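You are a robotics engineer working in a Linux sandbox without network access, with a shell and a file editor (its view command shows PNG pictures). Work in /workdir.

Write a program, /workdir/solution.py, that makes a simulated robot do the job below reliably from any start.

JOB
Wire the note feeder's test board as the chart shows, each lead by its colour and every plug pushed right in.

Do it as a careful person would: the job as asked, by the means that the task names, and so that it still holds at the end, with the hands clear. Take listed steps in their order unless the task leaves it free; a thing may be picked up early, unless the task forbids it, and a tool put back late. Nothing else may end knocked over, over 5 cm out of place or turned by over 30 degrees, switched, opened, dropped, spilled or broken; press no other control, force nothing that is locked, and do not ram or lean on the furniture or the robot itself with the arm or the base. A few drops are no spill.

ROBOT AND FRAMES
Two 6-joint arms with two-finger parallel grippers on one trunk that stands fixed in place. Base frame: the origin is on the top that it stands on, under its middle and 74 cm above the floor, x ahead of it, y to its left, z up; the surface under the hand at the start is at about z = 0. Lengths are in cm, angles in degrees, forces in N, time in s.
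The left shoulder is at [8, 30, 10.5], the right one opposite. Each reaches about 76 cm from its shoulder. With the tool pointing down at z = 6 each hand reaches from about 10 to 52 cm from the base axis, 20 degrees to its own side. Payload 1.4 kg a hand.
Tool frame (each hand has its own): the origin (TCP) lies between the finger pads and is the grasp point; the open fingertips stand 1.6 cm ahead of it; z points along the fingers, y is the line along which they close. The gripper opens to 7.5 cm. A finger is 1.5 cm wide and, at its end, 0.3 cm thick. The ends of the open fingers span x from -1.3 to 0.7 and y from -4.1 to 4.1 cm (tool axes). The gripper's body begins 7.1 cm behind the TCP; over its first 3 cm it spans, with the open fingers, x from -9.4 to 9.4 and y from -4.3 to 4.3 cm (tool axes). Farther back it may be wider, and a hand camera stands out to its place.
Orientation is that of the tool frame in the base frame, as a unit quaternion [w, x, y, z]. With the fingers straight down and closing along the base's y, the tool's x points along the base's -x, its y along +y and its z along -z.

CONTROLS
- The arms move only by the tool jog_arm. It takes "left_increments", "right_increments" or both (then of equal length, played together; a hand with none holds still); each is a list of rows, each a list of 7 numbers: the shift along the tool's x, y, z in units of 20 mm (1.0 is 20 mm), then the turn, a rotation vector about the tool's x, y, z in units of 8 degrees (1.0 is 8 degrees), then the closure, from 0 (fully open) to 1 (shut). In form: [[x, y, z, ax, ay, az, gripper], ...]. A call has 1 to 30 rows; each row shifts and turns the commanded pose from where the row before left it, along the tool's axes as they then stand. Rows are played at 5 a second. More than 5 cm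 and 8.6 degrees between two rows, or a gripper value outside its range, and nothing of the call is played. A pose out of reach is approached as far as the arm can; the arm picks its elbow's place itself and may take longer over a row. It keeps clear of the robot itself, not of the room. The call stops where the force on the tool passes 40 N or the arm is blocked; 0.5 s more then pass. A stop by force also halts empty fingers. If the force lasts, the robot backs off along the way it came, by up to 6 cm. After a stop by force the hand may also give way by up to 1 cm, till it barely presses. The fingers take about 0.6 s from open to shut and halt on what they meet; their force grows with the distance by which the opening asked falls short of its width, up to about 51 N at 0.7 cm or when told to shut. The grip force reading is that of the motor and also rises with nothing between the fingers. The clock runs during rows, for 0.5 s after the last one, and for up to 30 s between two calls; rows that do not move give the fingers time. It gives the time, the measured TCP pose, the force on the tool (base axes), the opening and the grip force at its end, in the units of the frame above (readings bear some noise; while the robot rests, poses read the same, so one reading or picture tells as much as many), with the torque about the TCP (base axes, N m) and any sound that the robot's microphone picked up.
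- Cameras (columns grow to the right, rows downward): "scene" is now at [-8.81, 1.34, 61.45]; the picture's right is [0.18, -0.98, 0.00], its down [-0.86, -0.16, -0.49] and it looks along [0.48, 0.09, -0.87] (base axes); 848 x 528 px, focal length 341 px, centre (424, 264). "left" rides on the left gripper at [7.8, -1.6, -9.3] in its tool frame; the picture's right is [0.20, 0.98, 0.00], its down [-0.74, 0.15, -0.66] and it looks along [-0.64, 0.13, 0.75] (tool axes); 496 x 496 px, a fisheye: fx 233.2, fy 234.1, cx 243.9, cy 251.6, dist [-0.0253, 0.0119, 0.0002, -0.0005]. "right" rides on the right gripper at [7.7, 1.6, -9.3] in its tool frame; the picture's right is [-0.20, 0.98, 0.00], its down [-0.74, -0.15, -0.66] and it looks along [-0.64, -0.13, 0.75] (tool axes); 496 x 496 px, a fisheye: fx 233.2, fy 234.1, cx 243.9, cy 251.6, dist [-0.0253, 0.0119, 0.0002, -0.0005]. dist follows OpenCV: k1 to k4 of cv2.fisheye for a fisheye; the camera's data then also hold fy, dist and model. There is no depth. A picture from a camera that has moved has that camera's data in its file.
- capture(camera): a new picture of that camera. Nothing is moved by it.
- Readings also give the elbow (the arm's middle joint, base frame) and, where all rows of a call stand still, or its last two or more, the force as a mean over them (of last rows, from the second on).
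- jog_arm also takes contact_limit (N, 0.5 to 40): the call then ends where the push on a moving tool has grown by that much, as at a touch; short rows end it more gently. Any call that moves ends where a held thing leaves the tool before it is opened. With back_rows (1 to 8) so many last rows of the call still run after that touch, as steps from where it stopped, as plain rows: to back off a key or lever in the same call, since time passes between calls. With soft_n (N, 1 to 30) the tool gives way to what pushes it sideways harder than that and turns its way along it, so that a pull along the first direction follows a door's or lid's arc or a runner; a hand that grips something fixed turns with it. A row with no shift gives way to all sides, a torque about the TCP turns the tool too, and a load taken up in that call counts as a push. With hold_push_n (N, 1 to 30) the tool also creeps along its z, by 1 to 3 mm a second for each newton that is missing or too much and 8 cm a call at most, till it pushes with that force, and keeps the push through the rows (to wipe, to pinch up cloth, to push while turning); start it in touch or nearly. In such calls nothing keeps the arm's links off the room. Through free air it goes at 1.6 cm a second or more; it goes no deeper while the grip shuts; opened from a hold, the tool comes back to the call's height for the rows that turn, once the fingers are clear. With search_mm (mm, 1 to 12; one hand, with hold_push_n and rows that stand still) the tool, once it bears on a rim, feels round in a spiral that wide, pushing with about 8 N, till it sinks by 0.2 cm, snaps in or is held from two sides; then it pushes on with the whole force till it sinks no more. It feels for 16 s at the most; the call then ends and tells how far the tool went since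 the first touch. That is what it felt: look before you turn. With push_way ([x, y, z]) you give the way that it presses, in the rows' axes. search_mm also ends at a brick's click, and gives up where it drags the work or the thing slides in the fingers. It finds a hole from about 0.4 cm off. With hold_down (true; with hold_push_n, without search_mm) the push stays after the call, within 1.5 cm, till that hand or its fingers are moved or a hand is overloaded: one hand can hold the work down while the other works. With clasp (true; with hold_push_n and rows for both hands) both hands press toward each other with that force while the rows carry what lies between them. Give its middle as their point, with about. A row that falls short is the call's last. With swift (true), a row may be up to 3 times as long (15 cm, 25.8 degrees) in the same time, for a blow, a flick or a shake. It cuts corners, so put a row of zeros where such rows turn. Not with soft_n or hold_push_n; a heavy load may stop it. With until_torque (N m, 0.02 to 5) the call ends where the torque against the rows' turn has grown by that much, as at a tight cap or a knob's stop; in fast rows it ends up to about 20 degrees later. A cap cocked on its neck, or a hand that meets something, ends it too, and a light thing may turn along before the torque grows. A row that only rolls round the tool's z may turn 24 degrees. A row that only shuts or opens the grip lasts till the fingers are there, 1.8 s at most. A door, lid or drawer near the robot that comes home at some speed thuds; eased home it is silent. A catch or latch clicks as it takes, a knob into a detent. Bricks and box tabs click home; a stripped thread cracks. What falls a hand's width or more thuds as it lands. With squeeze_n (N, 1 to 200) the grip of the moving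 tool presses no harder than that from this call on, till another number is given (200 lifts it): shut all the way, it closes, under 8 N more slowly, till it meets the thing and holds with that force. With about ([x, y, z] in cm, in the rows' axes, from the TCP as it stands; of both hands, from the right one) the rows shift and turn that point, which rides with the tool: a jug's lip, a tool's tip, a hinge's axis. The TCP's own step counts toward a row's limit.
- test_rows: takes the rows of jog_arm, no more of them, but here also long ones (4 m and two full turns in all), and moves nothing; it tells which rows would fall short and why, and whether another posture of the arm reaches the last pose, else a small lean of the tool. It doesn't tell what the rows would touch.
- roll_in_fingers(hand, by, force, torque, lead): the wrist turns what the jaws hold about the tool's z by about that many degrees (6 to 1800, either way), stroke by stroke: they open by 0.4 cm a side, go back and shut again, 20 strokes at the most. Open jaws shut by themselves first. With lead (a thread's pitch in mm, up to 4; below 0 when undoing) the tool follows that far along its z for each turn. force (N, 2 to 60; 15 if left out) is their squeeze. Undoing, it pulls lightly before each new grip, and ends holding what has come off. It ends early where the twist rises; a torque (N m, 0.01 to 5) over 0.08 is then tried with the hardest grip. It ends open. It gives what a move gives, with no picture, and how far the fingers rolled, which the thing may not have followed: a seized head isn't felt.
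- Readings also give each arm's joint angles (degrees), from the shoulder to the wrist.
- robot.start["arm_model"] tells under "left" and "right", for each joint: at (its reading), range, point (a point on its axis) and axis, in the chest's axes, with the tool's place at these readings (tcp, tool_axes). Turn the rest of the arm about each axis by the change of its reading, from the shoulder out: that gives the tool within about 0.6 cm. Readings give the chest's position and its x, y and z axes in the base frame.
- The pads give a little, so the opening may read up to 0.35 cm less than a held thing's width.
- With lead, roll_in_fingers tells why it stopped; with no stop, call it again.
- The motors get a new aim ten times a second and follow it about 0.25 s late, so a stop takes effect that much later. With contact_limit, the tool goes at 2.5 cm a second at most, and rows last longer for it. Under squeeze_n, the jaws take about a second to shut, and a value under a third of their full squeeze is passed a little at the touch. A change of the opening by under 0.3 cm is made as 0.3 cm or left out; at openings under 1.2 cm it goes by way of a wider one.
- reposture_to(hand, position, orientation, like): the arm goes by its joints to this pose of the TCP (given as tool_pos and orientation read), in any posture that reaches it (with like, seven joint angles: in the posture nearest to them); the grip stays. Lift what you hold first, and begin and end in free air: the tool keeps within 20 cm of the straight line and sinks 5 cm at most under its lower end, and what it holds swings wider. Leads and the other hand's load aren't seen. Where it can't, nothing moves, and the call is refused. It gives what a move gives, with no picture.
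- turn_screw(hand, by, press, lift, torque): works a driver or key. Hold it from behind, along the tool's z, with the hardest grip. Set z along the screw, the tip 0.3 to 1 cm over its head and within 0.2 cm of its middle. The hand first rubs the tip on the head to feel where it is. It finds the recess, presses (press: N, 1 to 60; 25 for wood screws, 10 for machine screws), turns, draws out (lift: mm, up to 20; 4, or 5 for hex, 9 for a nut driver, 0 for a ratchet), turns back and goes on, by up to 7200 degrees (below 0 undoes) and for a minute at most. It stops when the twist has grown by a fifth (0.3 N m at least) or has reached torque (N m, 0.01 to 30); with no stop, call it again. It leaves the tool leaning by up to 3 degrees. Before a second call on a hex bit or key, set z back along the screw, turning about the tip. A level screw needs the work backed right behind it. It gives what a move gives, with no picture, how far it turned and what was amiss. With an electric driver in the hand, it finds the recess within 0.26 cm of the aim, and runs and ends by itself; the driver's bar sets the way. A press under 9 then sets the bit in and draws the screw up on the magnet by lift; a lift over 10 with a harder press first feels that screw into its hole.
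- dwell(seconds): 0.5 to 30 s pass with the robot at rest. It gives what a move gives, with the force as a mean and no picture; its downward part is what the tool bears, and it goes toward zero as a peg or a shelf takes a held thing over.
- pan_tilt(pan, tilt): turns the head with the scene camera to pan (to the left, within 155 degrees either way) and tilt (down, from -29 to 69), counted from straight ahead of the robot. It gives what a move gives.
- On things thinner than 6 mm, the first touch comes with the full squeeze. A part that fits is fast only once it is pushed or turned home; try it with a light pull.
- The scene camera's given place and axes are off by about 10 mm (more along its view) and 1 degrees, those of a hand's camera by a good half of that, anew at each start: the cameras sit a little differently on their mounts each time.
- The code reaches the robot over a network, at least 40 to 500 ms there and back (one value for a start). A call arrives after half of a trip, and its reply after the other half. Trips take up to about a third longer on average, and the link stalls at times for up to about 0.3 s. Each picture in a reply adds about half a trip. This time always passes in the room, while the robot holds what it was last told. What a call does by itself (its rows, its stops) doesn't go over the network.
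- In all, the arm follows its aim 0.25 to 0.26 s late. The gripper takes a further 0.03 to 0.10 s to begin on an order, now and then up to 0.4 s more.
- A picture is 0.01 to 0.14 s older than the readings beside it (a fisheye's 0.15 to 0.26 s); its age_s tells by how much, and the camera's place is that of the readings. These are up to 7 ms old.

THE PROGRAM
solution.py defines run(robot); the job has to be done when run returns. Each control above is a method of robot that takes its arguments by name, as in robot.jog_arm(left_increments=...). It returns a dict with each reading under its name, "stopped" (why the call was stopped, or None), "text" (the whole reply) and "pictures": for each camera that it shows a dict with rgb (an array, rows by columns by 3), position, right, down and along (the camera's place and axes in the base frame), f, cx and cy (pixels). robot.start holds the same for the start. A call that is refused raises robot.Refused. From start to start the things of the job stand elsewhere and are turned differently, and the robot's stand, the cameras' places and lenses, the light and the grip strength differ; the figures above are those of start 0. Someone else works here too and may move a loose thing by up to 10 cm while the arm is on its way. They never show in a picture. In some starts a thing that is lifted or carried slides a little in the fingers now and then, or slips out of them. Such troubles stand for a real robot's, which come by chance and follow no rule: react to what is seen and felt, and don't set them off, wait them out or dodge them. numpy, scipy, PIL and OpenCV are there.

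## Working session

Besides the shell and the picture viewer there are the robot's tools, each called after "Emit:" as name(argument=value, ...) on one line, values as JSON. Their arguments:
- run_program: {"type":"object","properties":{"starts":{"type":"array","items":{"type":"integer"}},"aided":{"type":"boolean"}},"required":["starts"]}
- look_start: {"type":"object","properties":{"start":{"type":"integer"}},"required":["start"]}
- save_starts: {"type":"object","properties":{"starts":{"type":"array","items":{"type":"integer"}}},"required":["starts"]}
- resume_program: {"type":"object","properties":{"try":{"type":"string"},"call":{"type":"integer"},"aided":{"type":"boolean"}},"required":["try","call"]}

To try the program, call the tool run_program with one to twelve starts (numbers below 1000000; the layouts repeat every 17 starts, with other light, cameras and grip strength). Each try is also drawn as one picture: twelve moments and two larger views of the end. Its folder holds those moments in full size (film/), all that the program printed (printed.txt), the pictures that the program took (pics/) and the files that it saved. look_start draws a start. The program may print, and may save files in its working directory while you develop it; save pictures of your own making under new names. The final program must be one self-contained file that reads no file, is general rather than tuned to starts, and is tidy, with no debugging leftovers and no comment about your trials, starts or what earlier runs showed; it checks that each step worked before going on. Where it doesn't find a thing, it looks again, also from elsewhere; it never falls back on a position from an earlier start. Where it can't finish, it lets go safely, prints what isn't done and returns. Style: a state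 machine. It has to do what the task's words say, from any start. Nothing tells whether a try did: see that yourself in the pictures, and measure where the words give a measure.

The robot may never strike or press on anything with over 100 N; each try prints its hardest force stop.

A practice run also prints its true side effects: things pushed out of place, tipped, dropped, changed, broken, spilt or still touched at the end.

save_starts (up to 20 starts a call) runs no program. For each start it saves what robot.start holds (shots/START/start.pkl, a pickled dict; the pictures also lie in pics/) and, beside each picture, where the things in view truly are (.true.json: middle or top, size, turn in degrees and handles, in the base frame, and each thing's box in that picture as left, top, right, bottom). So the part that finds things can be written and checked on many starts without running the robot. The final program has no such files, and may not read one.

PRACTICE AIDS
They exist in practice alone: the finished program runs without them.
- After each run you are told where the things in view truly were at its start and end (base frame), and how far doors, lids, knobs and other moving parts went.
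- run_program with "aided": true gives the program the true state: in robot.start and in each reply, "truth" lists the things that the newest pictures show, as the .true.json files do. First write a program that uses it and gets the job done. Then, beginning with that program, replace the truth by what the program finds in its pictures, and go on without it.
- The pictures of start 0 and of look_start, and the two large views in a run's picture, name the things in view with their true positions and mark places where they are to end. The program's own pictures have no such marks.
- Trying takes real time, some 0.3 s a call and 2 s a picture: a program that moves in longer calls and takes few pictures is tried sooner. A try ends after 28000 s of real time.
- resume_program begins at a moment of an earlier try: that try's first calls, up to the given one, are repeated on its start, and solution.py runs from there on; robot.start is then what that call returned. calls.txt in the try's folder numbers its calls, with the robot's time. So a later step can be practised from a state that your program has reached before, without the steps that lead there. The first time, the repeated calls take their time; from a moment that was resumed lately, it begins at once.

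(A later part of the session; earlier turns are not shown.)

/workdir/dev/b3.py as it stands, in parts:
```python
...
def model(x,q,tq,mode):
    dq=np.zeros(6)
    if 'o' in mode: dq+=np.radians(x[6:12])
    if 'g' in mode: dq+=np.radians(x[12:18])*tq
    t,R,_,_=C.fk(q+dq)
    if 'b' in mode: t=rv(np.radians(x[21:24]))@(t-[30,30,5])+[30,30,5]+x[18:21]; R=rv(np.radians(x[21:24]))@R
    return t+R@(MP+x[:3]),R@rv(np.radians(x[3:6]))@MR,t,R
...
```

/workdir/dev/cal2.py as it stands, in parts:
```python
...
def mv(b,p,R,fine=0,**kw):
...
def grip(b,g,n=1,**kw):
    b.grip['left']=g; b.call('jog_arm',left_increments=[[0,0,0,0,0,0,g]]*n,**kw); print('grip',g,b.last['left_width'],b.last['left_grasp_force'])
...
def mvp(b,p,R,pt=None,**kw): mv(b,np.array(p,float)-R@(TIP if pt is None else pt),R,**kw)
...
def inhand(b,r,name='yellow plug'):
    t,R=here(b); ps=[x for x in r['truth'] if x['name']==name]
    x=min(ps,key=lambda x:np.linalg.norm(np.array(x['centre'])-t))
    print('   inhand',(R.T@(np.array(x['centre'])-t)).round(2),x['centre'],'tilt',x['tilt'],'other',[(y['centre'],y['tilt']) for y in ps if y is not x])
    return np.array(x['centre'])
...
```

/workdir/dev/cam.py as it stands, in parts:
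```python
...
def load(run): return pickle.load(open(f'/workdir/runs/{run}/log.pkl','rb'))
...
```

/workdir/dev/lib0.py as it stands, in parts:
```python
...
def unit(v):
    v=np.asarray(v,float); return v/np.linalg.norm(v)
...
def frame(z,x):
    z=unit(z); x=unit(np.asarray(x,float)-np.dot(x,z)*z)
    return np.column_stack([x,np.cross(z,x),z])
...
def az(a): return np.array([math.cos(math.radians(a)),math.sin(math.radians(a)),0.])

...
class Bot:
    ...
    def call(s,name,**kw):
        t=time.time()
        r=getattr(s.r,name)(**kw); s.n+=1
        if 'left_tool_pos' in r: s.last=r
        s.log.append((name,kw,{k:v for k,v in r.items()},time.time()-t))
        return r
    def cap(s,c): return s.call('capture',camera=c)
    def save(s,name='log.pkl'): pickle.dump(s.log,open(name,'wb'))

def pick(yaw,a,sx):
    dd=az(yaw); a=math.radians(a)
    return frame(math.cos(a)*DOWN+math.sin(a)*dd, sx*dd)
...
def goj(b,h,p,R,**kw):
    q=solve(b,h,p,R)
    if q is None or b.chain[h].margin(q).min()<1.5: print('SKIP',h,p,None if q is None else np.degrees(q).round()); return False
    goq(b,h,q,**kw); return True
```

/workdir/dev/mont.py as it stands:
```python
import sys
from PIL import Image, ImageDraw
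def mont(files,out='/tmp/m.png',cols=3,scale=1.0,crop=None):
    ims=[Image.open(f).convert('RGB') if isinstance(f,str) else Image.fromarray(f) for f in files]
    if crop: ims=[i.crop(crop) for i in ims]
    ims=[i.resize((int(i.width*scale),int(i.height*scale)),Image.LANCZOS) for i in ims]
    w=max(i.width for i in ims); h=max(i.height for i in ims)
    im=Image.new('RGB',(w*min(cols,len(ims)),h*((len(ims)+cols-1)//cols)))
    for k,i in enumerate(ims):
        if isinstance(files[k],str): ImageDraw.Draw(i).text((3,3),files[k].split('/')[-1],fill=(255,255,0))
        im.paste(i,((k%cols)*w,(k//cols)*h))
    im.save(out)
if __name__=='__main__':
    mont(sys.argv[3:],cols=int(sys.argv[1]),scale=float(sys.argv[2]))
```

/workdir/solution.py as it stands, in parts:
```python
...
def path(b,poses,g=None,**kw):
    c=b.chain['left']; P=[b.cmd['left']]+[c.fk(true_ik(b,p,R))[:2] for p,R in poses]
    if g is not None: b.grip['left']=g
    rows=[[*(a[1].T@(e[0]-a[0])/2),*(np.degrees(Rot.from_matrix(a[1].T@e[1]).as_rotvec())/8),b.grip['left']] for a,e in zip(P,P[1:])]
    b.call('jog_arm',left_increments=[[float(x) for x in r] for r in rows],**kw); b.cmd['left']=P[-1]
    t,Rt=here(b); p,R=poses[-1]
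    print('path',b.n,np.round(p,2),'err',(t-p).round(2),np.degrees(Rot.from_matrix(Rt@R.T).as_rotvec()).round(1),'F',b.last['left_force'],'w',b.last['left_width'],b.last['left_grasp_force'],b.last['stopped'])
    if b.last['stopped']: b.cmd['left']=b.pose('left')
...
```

```bash
cd /workdir/dev; cat > e14.py <<'E'
def grasp(d,up,a,sx):
    a=math.radians(a); up=unit(up-d*(up@d))
    return frame(-math.cos(a)*up+math.sin(a)*d, sx*d)
def run(robot):
  b=Bot(robot)
  try:
    S=np.array([34,4,15.]); d=az(-120); up=np.array([0,0,1.])*math.cos(math.radians(25))-az(-30)*math.sin(math.radians(25))
    RR=frame(-d,np.cross(up,-d))
    goj(b,'right',S+9*d,RR,g=0.7)
    P=np.array([36.6,0.6,0])-0.2*az(-7)
    R=pick(-7,0,-1)
    mv(b,(34,12,12),R)
    mv(b,P+[0,0,5],R,g=0.6,fine=1)
    mv(b,P+[0,0,2.5],R,fine=1); mv(b,P+[0,0,0.7],R)
    grip(b,1,squeeze_n=200); inhand(b,b.cap('left'))
    mv(b,P+[0,0,6],R)
    R=grasp(d,up,0,-1); C=np.array([-0.3,0,1.0])
    mvp(b,S,R,pt=C,fine=1); c=inhand(b,b.cap('left')); b.cap('right'); b.cap('scene')
    for k in (6.5,5,4):
        goj(b,'right',c+k*d,RR); b.cap('right'); b.cap('left')
    p,Rc=b.cmd['right']
    print(b.call('test_rows',right_increments=[[0,0,0.25,0,0,0,0.7]]*6)['text'][:900])
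    b.cap('scene')
  finally:
    b.save()
E
cat lib0.py cal2.py e14.py > ../solution.py
```

```text
(no output)
```

Emit:
run_program(starts=[2], aided=true)

```text
start 2: the program ran to its end; ended at 32 s after 26 calls; force stops 0; side effects: fd yellow lead a is still touched; picture: runs/017_start2/film.png
truly, at the start (base frame, cm): red lead middle [29.1, 7.1, 0.3]; red plug middle [38.8, 8.1, 0.6], turned 73.0 degrees; red plug middle [38.3, 4.1, 0.6], turned -85.0 degrees; yellow lead middle [27.2, -2.1, 0.3]; yellow plug middle [36.6, 0.6, 0.6], turned 83.0 degrees; yellow plug middle [36.9, -3.4, 0.6], turned -74.0 degrees; blue lead middle [41.1, 59.9, 0.3]; blue plug middle [43.9, 69.3, 0.6], turned 140.0 degrees; blue plug middle [47.4, 67.3, 0.6], turned -17.0 degrees; black lead middle [28.2, -12.6, 0.3]; black plug middle [37.1, -8.5, 0.6], turned 92.0 degrees; black plug middle [38.0, -12.4, 0.6], turned -65.0 degrees; test board middle [30.6, 32.2, 3.0], turned -97.0 degrees; wiring chart middle [59.9, 34.1, 13.3], turned -84.0 degrees
truly, at the end (base frame, cm): red lead middle [29.1, 7.1, 0.3]; red plug middle [38.8, 8.1, 0.6], turned 71.0 degrees; red plug middle [38.3, 4.1, 0.6], turned -81.0 degrees; yellow lead middle [38.3, 9.8, 6.7]; yellow plug middle [34.2, 4.5, 15.0], turned -28.0 degrees; yellow plug middle [36.0, -1.0, 0.8], turned -1.0 degrees; blue plug middle [47.4, 67.3, 0.6], turned -17.0 degrees; black lead middle [28.2, -12.6, 0.3]; black plug middle [37.1, -8.5, 0.6], turned 92.0 degrees; black plug middle [38.0, -12.4, 0.6], turned -65.0 degrees; test board middle [30.6, 32.2, 3.0], turned -97.0 degrees; wiring chart middle [59.9, 34.1, 13.3], turned -84.0 degrees
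goq right t=5.1 to [29.5  -3.79 15.  ] err [ 0.47 -0.1  -0.15] dq [-0.3  0.3 -0.5  0.7  0.5 -0.4] F [1.8, -1.5, 2.8] w 2.21 stop None
mv 2 [34 12 12] err [ 0.24  0.05 -0.33] [ 0.6  0.7 -0.1] F [0.8, -0.2, -0.5] w 7.51 0.0 None
mv 4 [36.4   0.62  5.  ] err [ 0.11 -0.08  0.19] [-0.4 -0.4 -0.2] F [-1.6, 2.8, 0.3] w 2.95 0.0 None
mv 6 [36.4   0.62  2.5 ] err [ 0.08 -0.04  0.12] [-0.2 -0.3 -0.2] F [-0.1, 0.2, 1.7] w 2.95 0.1 None
mv 7 [36.4   0.62  0.7 ] err [ 0.14 -0.08  0.92] [-0.3 -0.2  0.1] F [1.4, -1.3, 4.7] w 2.95 0.0 None
grip 1 1.13 59.4
   inhand [-0.05  0.21  1.03] [36.6, 0.7, 0.6] tilt 90 other [([36.9, -3.4, 0.6], 90)]
mv 10 [36.4   0.62  6.  ] err [-0.03  0.04 -0.53] [0.2 0.5 0.2] F [-1.3, 1.4, -2.0] w 1.1 60.4 None
mv 12 [33.78  4.47 15.91] err [-0.    0.06 -0.07] [-0.1  0.1 -0.3] F [0.5, -0.6, -0.4] w 1.1 60.2 None
   inhand [0.24 0.07 0.95] [34.3, 4.5, 15.0] tilt 89 other [([36.0, -1.0, 0.8], 81)]
goq right t=25.4 to [31.05 -1.13 15.  ] err [-0.22 -0.25 -0.35] dq [-0.3 -0.6  0.7  0.9 -0.4 -0.3] F [-1.9, -2.4, 1.6] w 2.21 stop None
goq right t=27.6 to [31.8   0.17 15.  ] err [-0.27 -0.3  -0.38] dq [-0.3 -0.7  0.7  1.  -0.4 -0.3] F [-3.7, -1.9, 2.2] w 2.21 stop None
goq right t=29.7 to [32.3   1.04 15.  ] err [-0.17 -0.29 -0.37] dq [-0.4 -0.5  0.6  0.8 -0.5 -0.3] F [-3.6, -2.7, 0.2] w 2.21 stop None
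every row is in reach
```

```bash
cd /workdir/dev; python3 show.py 017 left,right -c 4 -s 0.95 -r 3:11; python3 -c "
from PIL import Image; import glob
f=sorted(glob.glob('../runs/017_start2/pics/*scene.png'))[-1]; Image.open(f).crop((250,100,650,400)).resize((1000,750),Image.LANCZOS).save('/tmp/s.png')"
```

```text
8
```

View /tmp/m.png

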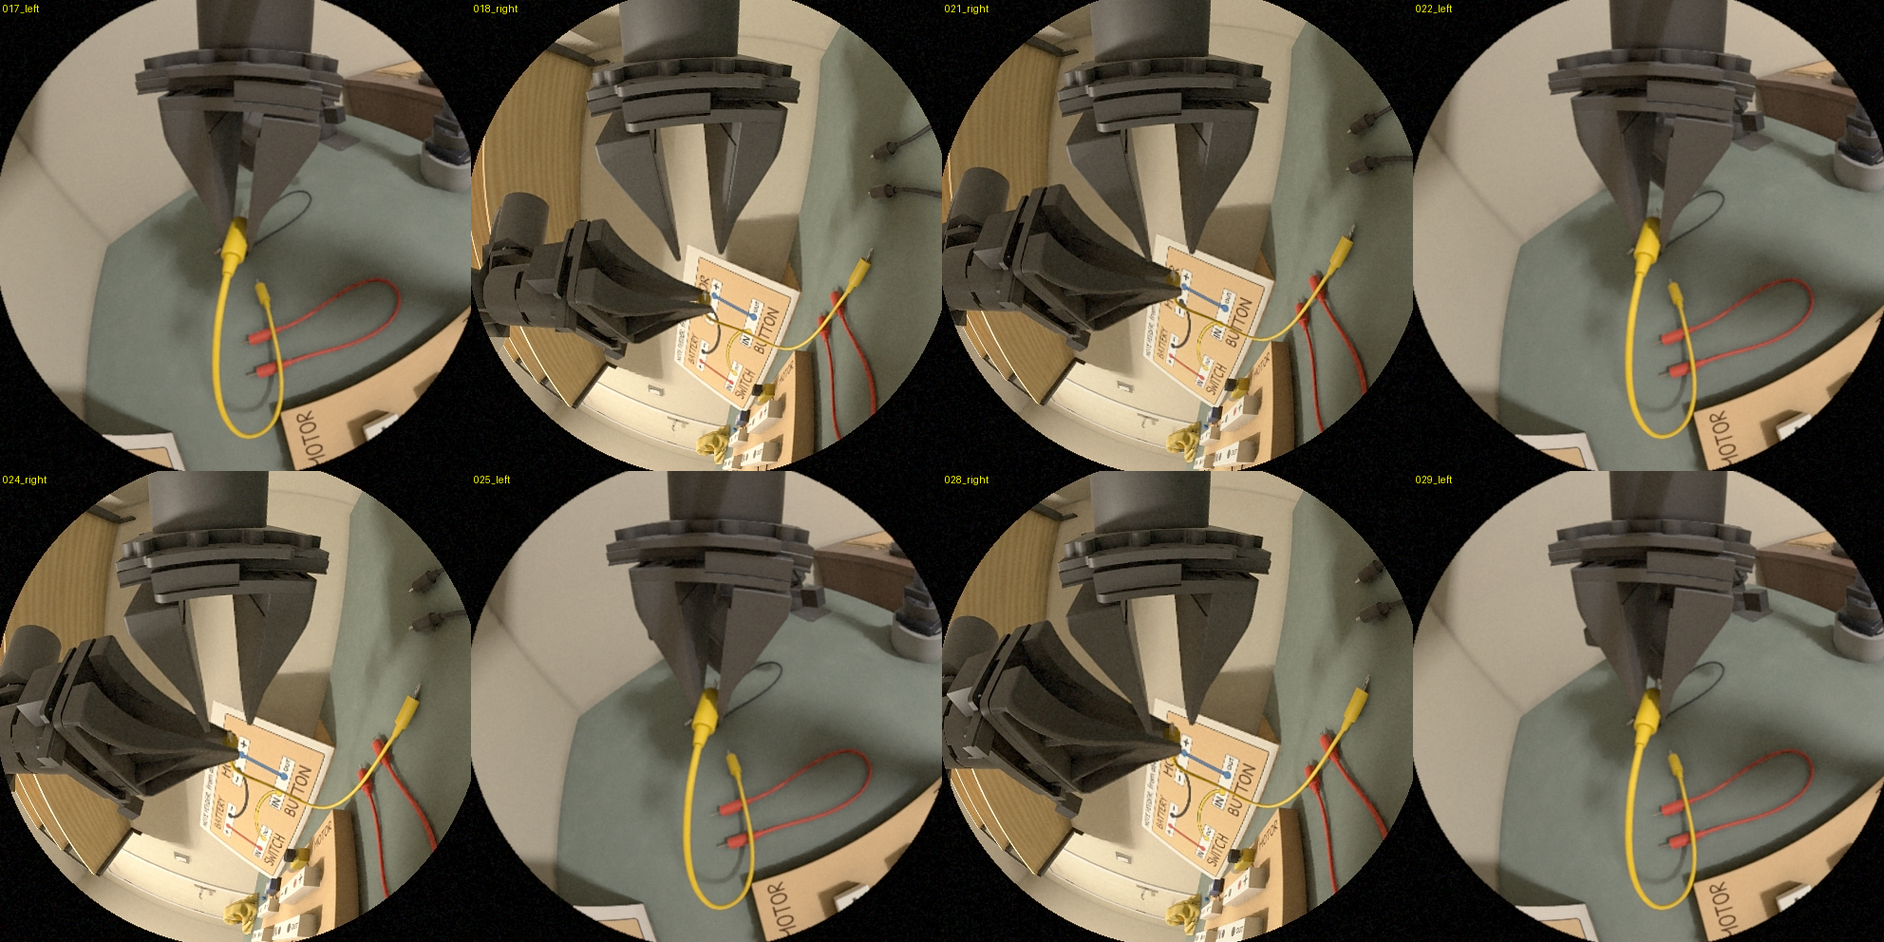

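View /tmp/s.png

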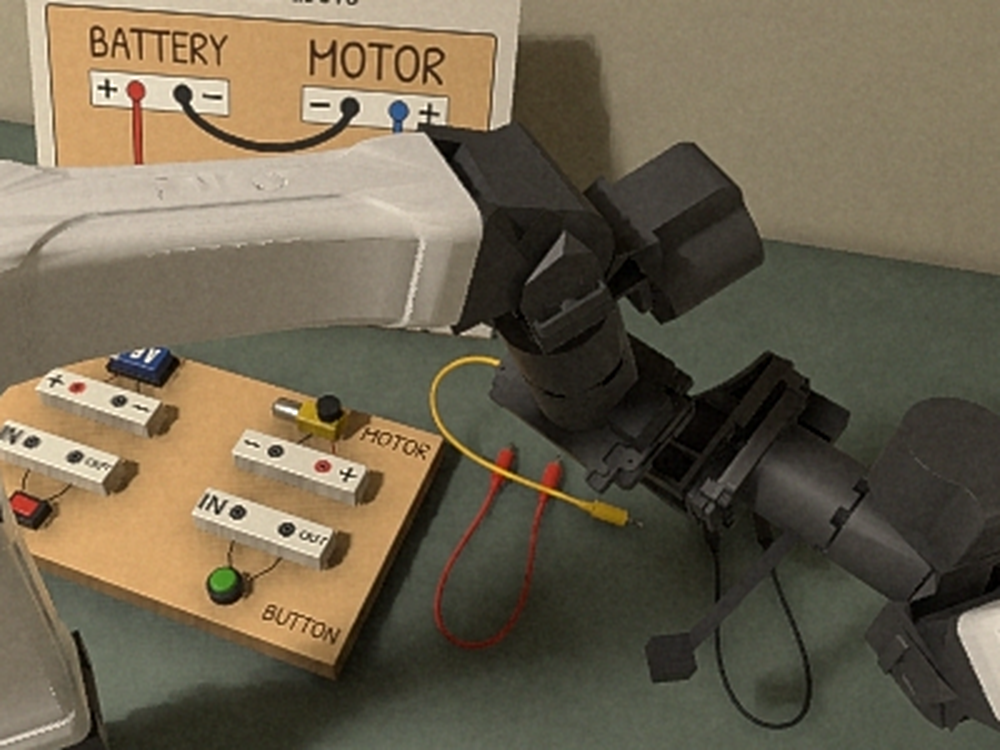

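```bash
cd /workdir/dev; python3 - <<'E'
from PIL import Image
import numpy as np, glob
from mont import mont
def L(f,box,g=0.8):
    a=np.rot90(np.array(Image.open(glob.glob(f)[0]).convert('RGB')),2)/255.
    return np.array(Image.fromarray((a**g*255).astype(np.uint8)).crop(box).resize((600,600),Image.BICUBIC))
mont([L('../runs/016*/pics/110_left.png',(100,290,250,440)),L('../runs/016*/pics/086_left.png',(340,130,490,280)),L('../runs/017*/pics/024_right.png',(360,60,496,196)),
L('../runs/017*/pics/024_right.png',(350,190,496,336)),L('../runs/009*/pics/025_left.png',(170,180,320,330)),L('../runs/017*/pics/024_right.png',(170,210,320,360))],cols=3)
E
python3 - <<'E'
import pickle,numpy as np,json,glob
for n in range(17):
    T=json.load(open(f'/workdir/shots/{n}/pics/000_scene.true.json'))
    T=T if isinstance(T,list) else T.get('things',T)
    ch=[t for t in T if 'chart' in t['name']][0]; bd=[t for t in T if 'board' in t['name']][0]
    print(n,'chart',ch['centre'],ch['yaw'],'board',bd['centre'][:2],bd['yaw'],'black',[t['centre'][:2] for t in T if t['name']=='black plug'])
print(ch)
E
```

```text
0 chart [54.0, 24.4, 13.3] -91.0 board [24.2, 28.9] -91.0 black [[25.5, -13.2], [27.6, -16.6]]
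1 chart [59.2, 28.7, 13.3] -88.0 board [29.1, 31.9] -103.0 black [[47.4, 2.8], [46.7, -1.1]]
2 chart [59.9, 34.1, 13.3] -84.0 board [30.6, 32.2] -97.0 black [[37.1, -8.5], [38.0, -12.4]]
3 chart [61.3, 26.3, 13.3] -90.0 board [30.9, 32.2] -88.0 black [[44.7, -3.6], [47.0, -6.8]]
4 chart [59.5, 27.5, 13.3] -84.0 board [31.4, 31.5] -97.0 black [[43.8, -7.3], [44.2, -11.3]]
5 chart [53.9, 30.0, 13.3] -95.0 board [24.9, 32.5] -94.0 black [[31.3, -10.0], [29.1, -13.4]]
6 chart [60.2, 29.9, 13.3] -85.0 board [30.5, 31.1] -85.0 black [[36.2, -8.3], [36.0, -12.3]]
7 chart [61.0, 30.3, 13.3] -91.0 board [32.3, 32.4] -97.0 black [[46.6, -8.9], [47.0, -12.9]]
8 chart [59.5, 28.0, 13.3] -92.0 board [33.0, 29.2] -96.0 black [[48.5, -5.5], [46.8, -9.1]]
9 chart [61.4, 28.0, 13.3] -91.0 board [30.5, 30.3] -94.0 black [[47.7, -5.6], [48.0, -9.5]]
10 chart [59.2, 27.1, 13.3] -90.0 board [31.9, 29.7] -104.0 black [[29.1, -5.7], [29.7, -9.6]]
11 chart [55.3, 25.3, 13.3] -89.0 board [29.9, 26.6] -78.0 black [[34.1, -11.8], [34.7, -15.8]]
12 chart [59.5, 21.3, 13.3] -87.0 board [30.0, 26.2] -100.0 black [[43.3, -13.4], [44.6, -17.2]]
13 chart [60.9, 33.2, 13.3] -91.0 board [33.8, 31.6] -76.0 black [[49.1, -3.7], [48.2, -7.6]]
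14 chart [59.1, 23.8, 13.3] -89.0 board [31.8, 24.9] -101.0 black [[44.1, -10.8], [41.7, -14.1]]
15 chart [59.8, 26.1, 13.3] -90.0 board [32.9, 32.3] -82.0 black [[41.9, 3.7], [44.0, 0.3]]
16 chart [59.2, 31.0, 13.3] -88.0 board [30.8, 33.4] -92.0 black [[46.4, 2.8], [46.5, -1.2]]
{'name': 'wiring chart', 'centre': [59.2, 31.0, 13.3], 'size': [42.0, 19.3, 26.5], 'yaw': -88.0, 'tilt': 0, 'foot_top_z': [0.0, 26.5], 'box': [197, 31, 427, 210]}
```

View /tmp/m.png

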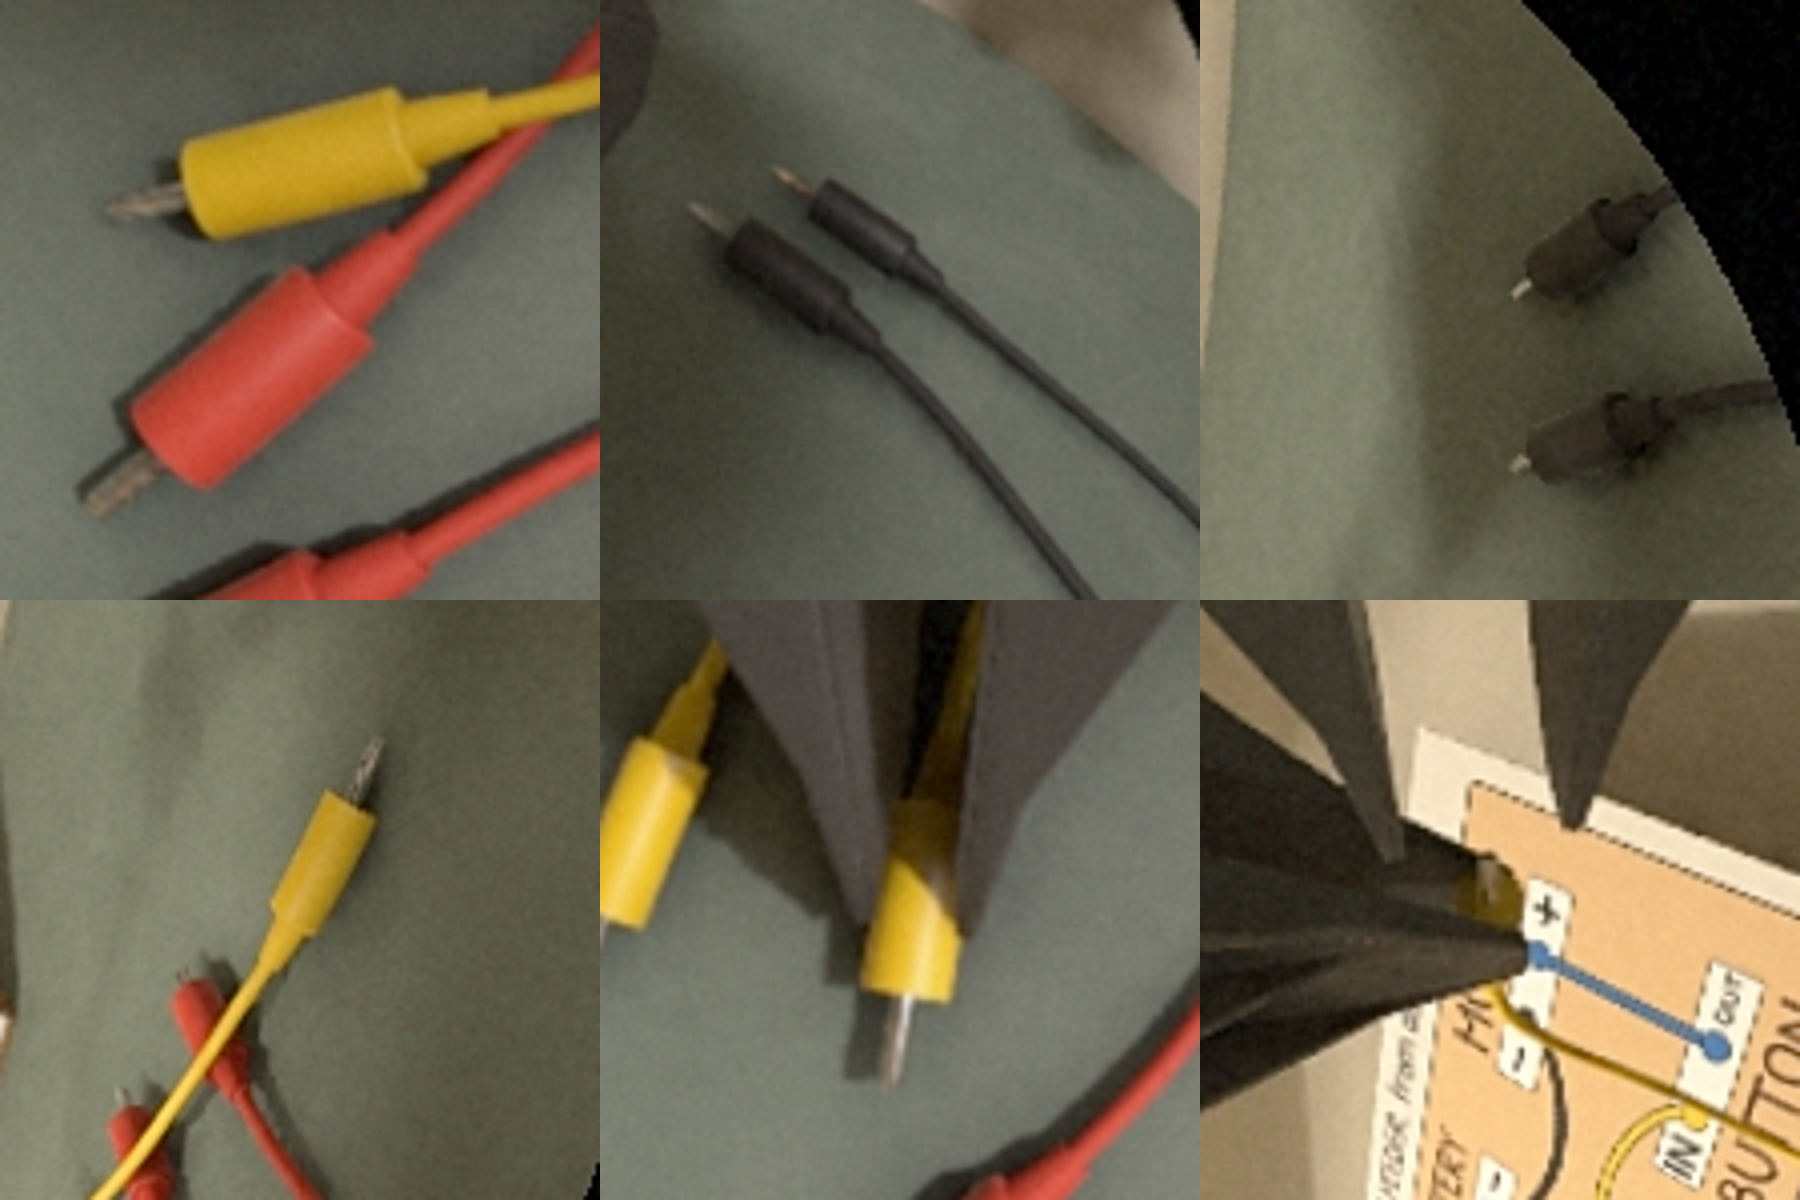

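```bash
mkdir -p /workdir/src && cd /workdir/src && cat > a_head.py <<'E'
"""Wire the note feeder's test board as its chart shows.

The left hand picks each plug up from above.  The right hand then holds it by the pin while the
left hand takes it again from behind, and the left hand pushes it into its socket.  Both hand
cameras are first calibrated on the board's sockets.

Lengths are in cm and forces in N.  Angles are in degrees, joint vectors in radians.  World poses
are those of the base frame, with the table top at z = 0.
"""
import itertools
import math

import cv2
import numpy as np
from scipy import ndimage
from scipy.optimize import least_squares, minimize
from scipy.spatial.transform import Rotation

UP = np.array([0.0, 0.0, 1.0])


class Setback(Exception):
    """A step did not work; the message says what was seen or felt."""


# ---------------------------------------------------------------------------------- geometry

def unit(v):
    v = np.asarray(v, float)
    return v / np.linalg.norm(v, axis=-1, keepdims=True)


def cosd(angle):
    return math.cos(math.radians(angle))


def sind(angle):
    return math.sin(math.radians(angle))


def heading(yaw, rise=0.0):
    """Unit vector with this compass angle and this rise over the level."""
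    return np.array([cosd(yaw) * cosd(rise), sind(yaw) * cosd(rise), sind(rise)])


def yaw_of(v):
    return math.degrees(math.atan2(v[1], v[0]))


def turn(rotvec):
    return cv2.Rodrigues(np.asarray(rotvec, float))[0]


def rotvec(R):
    return Rotation.from_matrix(R).as_rotvec()


def frame(z, x):
    """Axes with this z, and x as near to the given one as can be."""
    z = unit(z)
    x = unit(x - np.dot(x, z) * z)
    return np.column_stack([x, np.cross(z, x), z])


def at_height(point, z):
    return np.array([point[0], point[1], z])


def ramp(value, low, high):
    return np.clip((value - low) / (high - low), 0.0, 1.0)


E
cat > b_arm.py <<'E'
# -------------------------------------------------------------------------------------- arms

JOINTS = [0, 1, 3, 4, 5, 6]                       # the readings list one joint that never moves
JOINT_STIFFNESS = np.array([80.0, 80, 80, 10, 10, 10])          # N m per radian
FULL_OPENING = 7.5
FINGERTIP = np.array([-0.3, 0.0, 1.6])            # tool frame, midway between the two tips


def hand_points(opening):
    """Points of the tool frame that outline fingers, gripper body, wrist and camera."""
    half = opening / 2
    side = [(-0.3, half + 0.3, 1.6), (-1.0, half + 1.2, -1.0), (-4.0, half + 1.8, -2.8),
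            (-8.3, min(half + 2.5, 4.3), -4.5), (-9.4, 4.3, -7.1), (0.5, 4.3, -7.1),
            (-8.0, 4.0, -19.0), (0.0, 4.0, -19.0), (9.2, 2.8, -8.0), (9.2, 2.8, -10.8)]
    return np.array([(x, s * y, z) for x, y, z in side for s in (1, -1)])


class Chain:
    """One arm's kinematics as its motors report them."""

    def __init__(self, model, chest, chest_axes):
        axes = np.array(chest_axes).T
        self.home = np.radians(model["at"])[JOINTS]
        self.range = np.radians(model["range"])[JOINTS]
        self.points = np.array(model["point"])[JOINTS] @ axes.T + chest
        self.axes = unit(np.array(model["axis"])[JOINTS] @ axes.T)
        self.tcp = axes @ model["tcp"] + chest
        self.tool = Rotation.from_matrix(axes @ np.array(model["tool_axes"]).T).as_matrix()

    def forward(self, q, jacobian=False):
        R, t, points, axes = np.eye(3), np.zeros(3), [], []
        for point, axis, angle in zip(self.points, self.axes, q - self.home):
            points.append(R @ point + t)
            axes.append(R @ axis)
            R = R @ turn(axis * angle)
            t = points[-1] - R @ point
        p, R = R @ self.tcp + t, R @ self.tool
        if jacobian:
            return p, R, np.vstack([np.cross(axes, p - np.array(points)).T, np.transpose(axes)])
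        return p, R

    def inverse(self, p, R, q):
        """The joint angles near q that give this pose, or None."""
        weight = np.array([1, 1, 1, 15, 15, 15.0])
        for _ in range(30):
            here, axes, J = self.forward(q, jacobian=True)
            error = weight * np.r_[p - here, cv2.Rodrigues(R @ axes.T)[0].ravel()]
            if np.linalg.norm(error) < 0.005:
                return q
            J = weight[:, None] * J
            step = J.T @ np.linalg.solve(J @ J.T + 0.3 * np.eye(6), error)
            q = q + step * min(1.0, 0.5 / np.abs(step).max())
        return None

    def margin(self, q):
        """Degrees to the nearest joint limit."""
        return np.degrees(np.minimum(q - self.range[:, 0], self.range[:, 1] - q).min())


class Arm:
    """One arm: its readings, its calibration and the commands sent to it."""

    # Calibration vector: camera shift and turn, joint offsets, shift and turn of the base.
    SPREAD = np.array([0.8] * 3 + [1.5] * 3 + [1.5] * 5 + [1.0] + [0.5] * 3 + [0.5] * 3)

    def __init__(self, robot, name):
        start = robot.start
        self.robot, self.name = robot, name
        self.chain = Chain(start["arm_model"][name], start["chest position"], start["chest axes"])
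        self.base = at_height(self.chain.points[0], 0.0)
        self.errors = np.zeros(len(self.SPREAD))
        self.lag = np.radians([0.3, 0.5, 0.5, 0.6, 0.5, 0.5])     # how far friction holds a joint back
        self.read(start)
        self.aim = self.q
        self.opening = FULL_OPENING
        p, R = self.chain.forward(self.q)
        camera = View(start["pictures"][name])
        self.mount = R.T @ (camera.p - p), R.T @ camera.R

    def read(self, reply):
        w, x, y, z = reply[self.name + "_orientation"]
        coarse = np.radians(reply[self.name + "_joint angles"])[JOINTS]
        fine = self.chain.inverse(np.array(reply[self.name + "_tool_pos"]),
                                  Rotation.from_quat([x, y, z, w]).as_matrix(), coarse)
        self.q = coarse if fine is None else fine
        self.width = reply[self.name + "_width"]
        self.force = np.array(reply[self.name + "_force"])

    def base_pose(self):
        R = turn(np.radians(self.errors[15:18]))
        return self.base + self.errors[12:15] - R @ self.base, R

    def pose(self, q=None):
        """Where the tool truly is at these joint readings (by default the present ones)."""
        p, R = self.chain.forward((self.q if q is None else q) + np.radians(self.errors[6:12]))
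        shift, tilt = self.base_pose()
        return tilt @ p + shift, tilt @ R

    def camera_pose(self, q):
        p, R = self.pose(q)
        return p + R @ (self.mount[0] + self.errors[:3]), R @ turn(np.radians(self.errors[3:6])) @ self.mount[1]

    def place(self, point):
        """A point of the tool frame in the world."""
        p, R = self.pose()
        return p + R @ point

    def solve(self, p, R, near=None, margin=2.0):
        """Joint readings at which the tool truly has this pose, or None."""
        shift, tilt = self.base_pose()
        offsets = np.radians(self.errors[6:12])
        p, R = tilt.T @ (p - shift), tilt.T @ R
        if near is None:
            near = self.chain.home.copy()
            bearing = math.radians(yaw_of(p - 17 * R[:, 2] - self.base))
            near[0] = bearing * self.chain.axes[0, 2]
            twist = self.chain.forward(near)[1].T @ R
            near[5] -= math.atan2(twist[1, 0] - twist[0, 1], twist[0, 0] + twist[1, 1])
        q = self.chain.inverse(p, R, near + offsets)
        if q is None:
            return None
        q = (q - offsets + math.pi) % (2 * math.pi) - math.pi
        return q if self.chain.margin(q) >= margin else None

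    def need(self, p, R):
        q = self.solve(p, R, self.q, margin=0.5)
        if q is None:
            raise Setback(f"the {self.name} arm cannot reach {np.round(p, 1)}")
        return q

    def rows(self, path, speed):
        """jog_arm rows that take the commanded pose through these joint vectors."""
        rows, last = [], self.aim
        for goal in path:
            count = 1
            while True:
                poses = [self.chain.forward(last + (goal - last) * i / count) for i in range(count + 1)]
                steps = np.array([[*(Ra.T @ (b - a) / 2), *(np.degrees(rotvec(Ra.T @ Rb)) / 8)]
                                  for (a, Ra), (b, Rb) in zip(poses, poses[1:])])
                load = max(np.linalg.norm(steps[:, :3], axis=1).max() * 10 / speed,
                           np.linalg.norm(steps[:, 3:], axis=1).max())
                if load <= 1:
                    break
                count = int(count * load) + 1
            rows += steps.tolist()
            last = goal
        return rows

    def send(self, rows, **options):
        """Play the rows; False if the arm was stopped or fell short."""
        closure = 1 - self.opening / FULL_OPENING
        for i in range(0, len(rows), 30):
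            part = [[*map(float, row), float(closure)] for row in rows[i:i + 30]]
            reply = self.robot.jog_arm(**{self.name + "_increments": part}, **options)
            self.read(reply)
            if reply["stopped"] or any("out of reach" in key for key in reply):
                self.aim = self.q
                return False
        return True

    def follow(self, path, speed=14.0, rest=1, **options):
        """Command these joint vectors in turn, at so many cm a second; False if stopped."""
        rows = self.rows(path, speed) + [[0.0] * 6] * rest
        self.aim = path[-1]
        return self.send(rows, **options)

    def lead(self, q, start):
        """The command that brings the joints from start to q against their friction."""
        return q + self.lag * np.clip((q - start) / math.radians(0.25), -1, 1)

    def go(self, q, via=(), **options):
        """Move through free air to q."""
        if not self.follow([*via, self.lead(q, via[-1] if len(via) else self.q)], **options):
            raise Setback(f"the {self.name} arm was stopped on its way")

    def grip(self, opening, **options):
        self.opening = opening
        self.send([[0.0] * 6], **options)

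    def look(self):
        view = View(self.robot.capture(camera=self.name)["pictures"][self.name], self)
        return view


E
cat > c_view.py <<'E'
# ----------------------------------------------------------------------------------- cameras

class View:
    """A picture with its camera; a hand camera's pose comes from the arm's calibration."""

    def __init__(self, picture, arm=None):
        self.rgb = picture["rgb"]
        self.focal = np.array([picture["f"], picture.get("fy", picture["f"])])
        self.centre = np.array([picture["cx"], picture["cy"]])
        self.dist = picture["dist"] if picture.get("model") == "fisheye" else None
        self.p = np.array(picture["position"], float)
        self.R = Rotation.from_matrix(np.column_stack([picture[k] for k in ("right", "down", "along")])).as_matrix()
        self.arm = arm
        if arm:
            self.q, self.width = arm.q, arm.width
            self.update()

    def update(self):
        self.p, self.R = self.arm.camera_pose(self.q)

    def bend(self, angle):
        return 1 + sum(k * angle ** (2 * i + 2) for i, k in enumerate(self.dist))

    def project(self, points):
        local = (points - self.p) @ self.R
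        if self.dist is None:
            return local[..., :2] / np.maximum(local[..., 2:], 1e-3) * self.focal + self.centre
        radius = np.maximum(np.linalg.norm(local[..., :2], axis=-1, keepdims=True), 1e-9)
        angle = np.minimum(np.arctan2(radius, local[..., 2:]), 1.5)
        return local[..., :2] / radius * angle * self.bend(angle) * self.focal + self.centre

    def ray(self, pixels):
        flat = (np.asarray(pixels, float) - self.centre) / self.focal
        if self.dist is None:
            return unit(np.concatenate([flat, np.ones_like(flat[..., :1])], -1)) @ self.R.T
        radius = np.maximum(np.linalg.norm(flat, axis=-1, keepdims=True), 1e-9)
        angle = radius
        for _ in range(5):
            angle = radius / self.bend(angle)
        return np.concatenate([flat / radius * np.sin(angle), np.cos(angle)], -1) @ self.R.T

    def hit(self, pixels, z):
        """Where the rays through these pixels meet the level z."""
        ray = self.ray(pixels)
        return self.p + ray * (z - self.p[2]) / ray[..., 2:]

    def sample(self, image, points):
        where = self.project(points).astype(np.float32)
        return cv2.remap(image, where[..., 0], where[..., 1], cv2.INTER_LINEAR)


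E
cat > ../dev/harness.py <<'E'


# ---- development harness
import pickle, time as _time
class Logged:
    def __init__(s, robot):
        s._r = robot; s.start = robot.start; s.Refused = robot.Refused; s.log = [('start', {}, dict(robot.start))]; s.n = 0; s.last = robot.start
    def __getattr__(s, name):
        if name.startswith('__'): raise AttributeError(name)
        def call(**kw):
            r = getattr(s._r, name)(**kw); s.n += 1; s.last = r
            s.log.append((name, kw, {k: v for k, v in r.items()}))
            return r
        return call
    def save(s): pickle.dump(s.log, open('log.pkl', 'wb'))
def truth(r, name): return [t for t in r.get('truth', []) if name in t['name']]
E
cat > ../dev/g1.py <<'E'
def lookpose(arm, target, dist, bearing, elev, spin):
    """camera at dist from target, seen from bearing/elev; the target 25 deg into the free half; spin turns about the ray"""
    ray = -heading(bearing, elev)
    mp, mR = arm.mount
    inside = unit(mR @ np.array([0, -sind(24), cosd(24)]))
    A = frame(inside, np.array([1., 0, 0])); B = frame(ray, heading(spin))
    R = B @ A.T
    return target - dist * ray - R @ mp, R
def run(robot):
    r = Logged(robot)
    try:
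        L, Rt = Arm(r, 'left'), Arm(r, 'right')
        bd = truth(r.start, 'board')[0]; B = at_height(bd['centre'], 4.7)
        q = L.chain.home.copy(); q[0] += math.radians(50) * L.chain.axes[0, 2]; q[1] -= 0.3; q[2] += 0.15
        L.opening = Rt.opening = 0.0
        L.go(q); print('park', L.pose()[0])
        r.pan_tilt(pan=25, tilt=50); r.capture(camera='scene')
        for P in ((36, 58), ):
            b = yaw_of(at_height(P, 0) - L.base)
            L.go(L.solve(*lookpose(L, at_height(P, 0), 27, b + 180, 65, b + 180))); L.look()
        rng = np.random.default_rng(0)
        for arm, n, tgt, dmax in ((L, 10, B, 30), (Rt, 8, B + 4 * heading(bd['yaw']), 36)):
            C = []; t0 = _time.time()
            for i in range(1500):
                p, R = lookpose(arm, tgt + rng.normal(0, 2, 3) * [1, 1, 0], rng.uniform(19, dmax), rng.uniform(-180, 180), rng.uniform(35, 90), rng.uniform(-180, 180))
                H = p + hand_points(0) @ R.T
                if H[:, 2].min() < 10 or H[:, 0].max() > B[0] + 14: continue
                q = arm.solve(p, R, margin=6)
                if q is not None and np.hypot(*(H - L.base)[:, :2].T).min() > 11 and np.hypot(*H[:, :2].T).min() > 10: C.append(q)
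                if len(C) >= 60: break
            C = np.array(C); print(arm.name, len(C), i, _time.time() - t0)
            pick = [np.argmin(np.linalg.norm(C - arm.q, axis=1))]
            while len(pick) < min(n, len(C)):
                pick.append(np.argmax(np.linalg.norm(C[:, None] - C[pick], axis=2).min(1)))
            todo = list(C[pick])
            while todo:
                q = todo.pop(int(np.argmin([np.abs(t - arm.q).max() for t in todo])))
                low = min((lambda p, R: (p + hand_points(0) @ R.T)[:, 2].min())(*arm.pose(arm.q + (q - arm.q) * f)) for f in np.linspace(0, 1, 9))
                if low < 7.5: print('skip low', low); continue
                try: arm.go(q)
                except Setback as e: print(e, [k for k in r.last if 'reach' in k], r.last['stopped'])
                arm.look(); print(arm.name, np.degrees(q).round(), 'low', round(low, 1), 'dq', np.degrees(arm.q - q).round(2), 'lag', np.degrees(arm.aim - arm.q).round(2))
            if arm is L:
                for P in ((34, 3), (38, -8)):
                    b = yaw_of(at_height(P, 0) - L.base)
                    L.go(L.solve(*lookpose(L, at_height(P, 0), 27, b + 180, 65, b + 180))); L.look()
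                q = L.chain.home.copy(); q[0] += math.radians(50) * L.chain.axes[0, 2]; q[1] -= 0.3; q[2] += 0.15
                L.go(q)
    finally:
        r.save()
E
cat > ../dev/build.sh <<'E'
#!/bin/bash
# build.sh [experiment.py]: sources + harness + experiment; without argument the clean program
cd /workdir
if [ -z "$1" ]; then cat src/[a-z]_*.py > solution.py; else cat src/[a-z]_*.py dev/harness.py $(for f in "$@"; do echo dev/$f; done) > solution.py; fi
python3 -c "import ast;ast.parse(open('/workdir/solution.py').read())"
E
chmod +x ../dev/build.sh; ../dev/build.sh g1.py; cd ..; python3 - <<'E'
import pickle,numpy as np
exec(open('/workdir/solution.py').read())
class R: start=pickle.load(open('/workdir/shots/3/start.pkl','rb'))
for h in ('left','right'):
    a=Arm(R,h); print(a.mount[0].round(2), a.chain.axes[0]); rng=np.random.default_rng(0); ok=0;n=0
    import time; t=time.time()
    for i in range(300):
        q=rng.uniform(np.radians([-60,-40,40,-60,20,-110]),np.radians([60,60,140,85,160,110]))
        p,Rr=a.pose(q)
        if Rr[2,2]>0.1 or np.hypot(*(p-17*Rr[:,2]-a.base)[:2])<10: continue
        s=a.solve(p,Rr); n+=1; ok+= s is not None and np.abs(s-q).max()<0.01
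    print(ok,n,(time.time()-t)/n)
    q = a.chain.home.copy(); q[0] += math.radians(50) * a.chain.axes[0, 2]; q[1] -= 0.3; q[2] += 0.15; print(a.pose(q))
E
```

```text
[ 7.74 -1.63 -9.34] [ 0.  0. -1.]
194 198 0.0011005714686229975
(array([25.15659501, 52.09746361, 17.10547791]), array([[-0.63674129, -0.76519291,  0.09508068],
       [-0.75931214,  0.64369895,  0.09537681],
       [-0.13418499, -0.01146556, -0.99088997]]))
[ 7.78  1.55 -9.3 ] [0. 0. 1.]
187 198 0.0013516093745376124
(array([24.60192191, -7.11170795, 17.74867776]), array([[-0.63900465, -0.76529298,  0.07745777],
       [-0.75757668,  0.64358911,  0.10895243],
       [-0.13323151,  0.01094091, -0.99102455]]))
```

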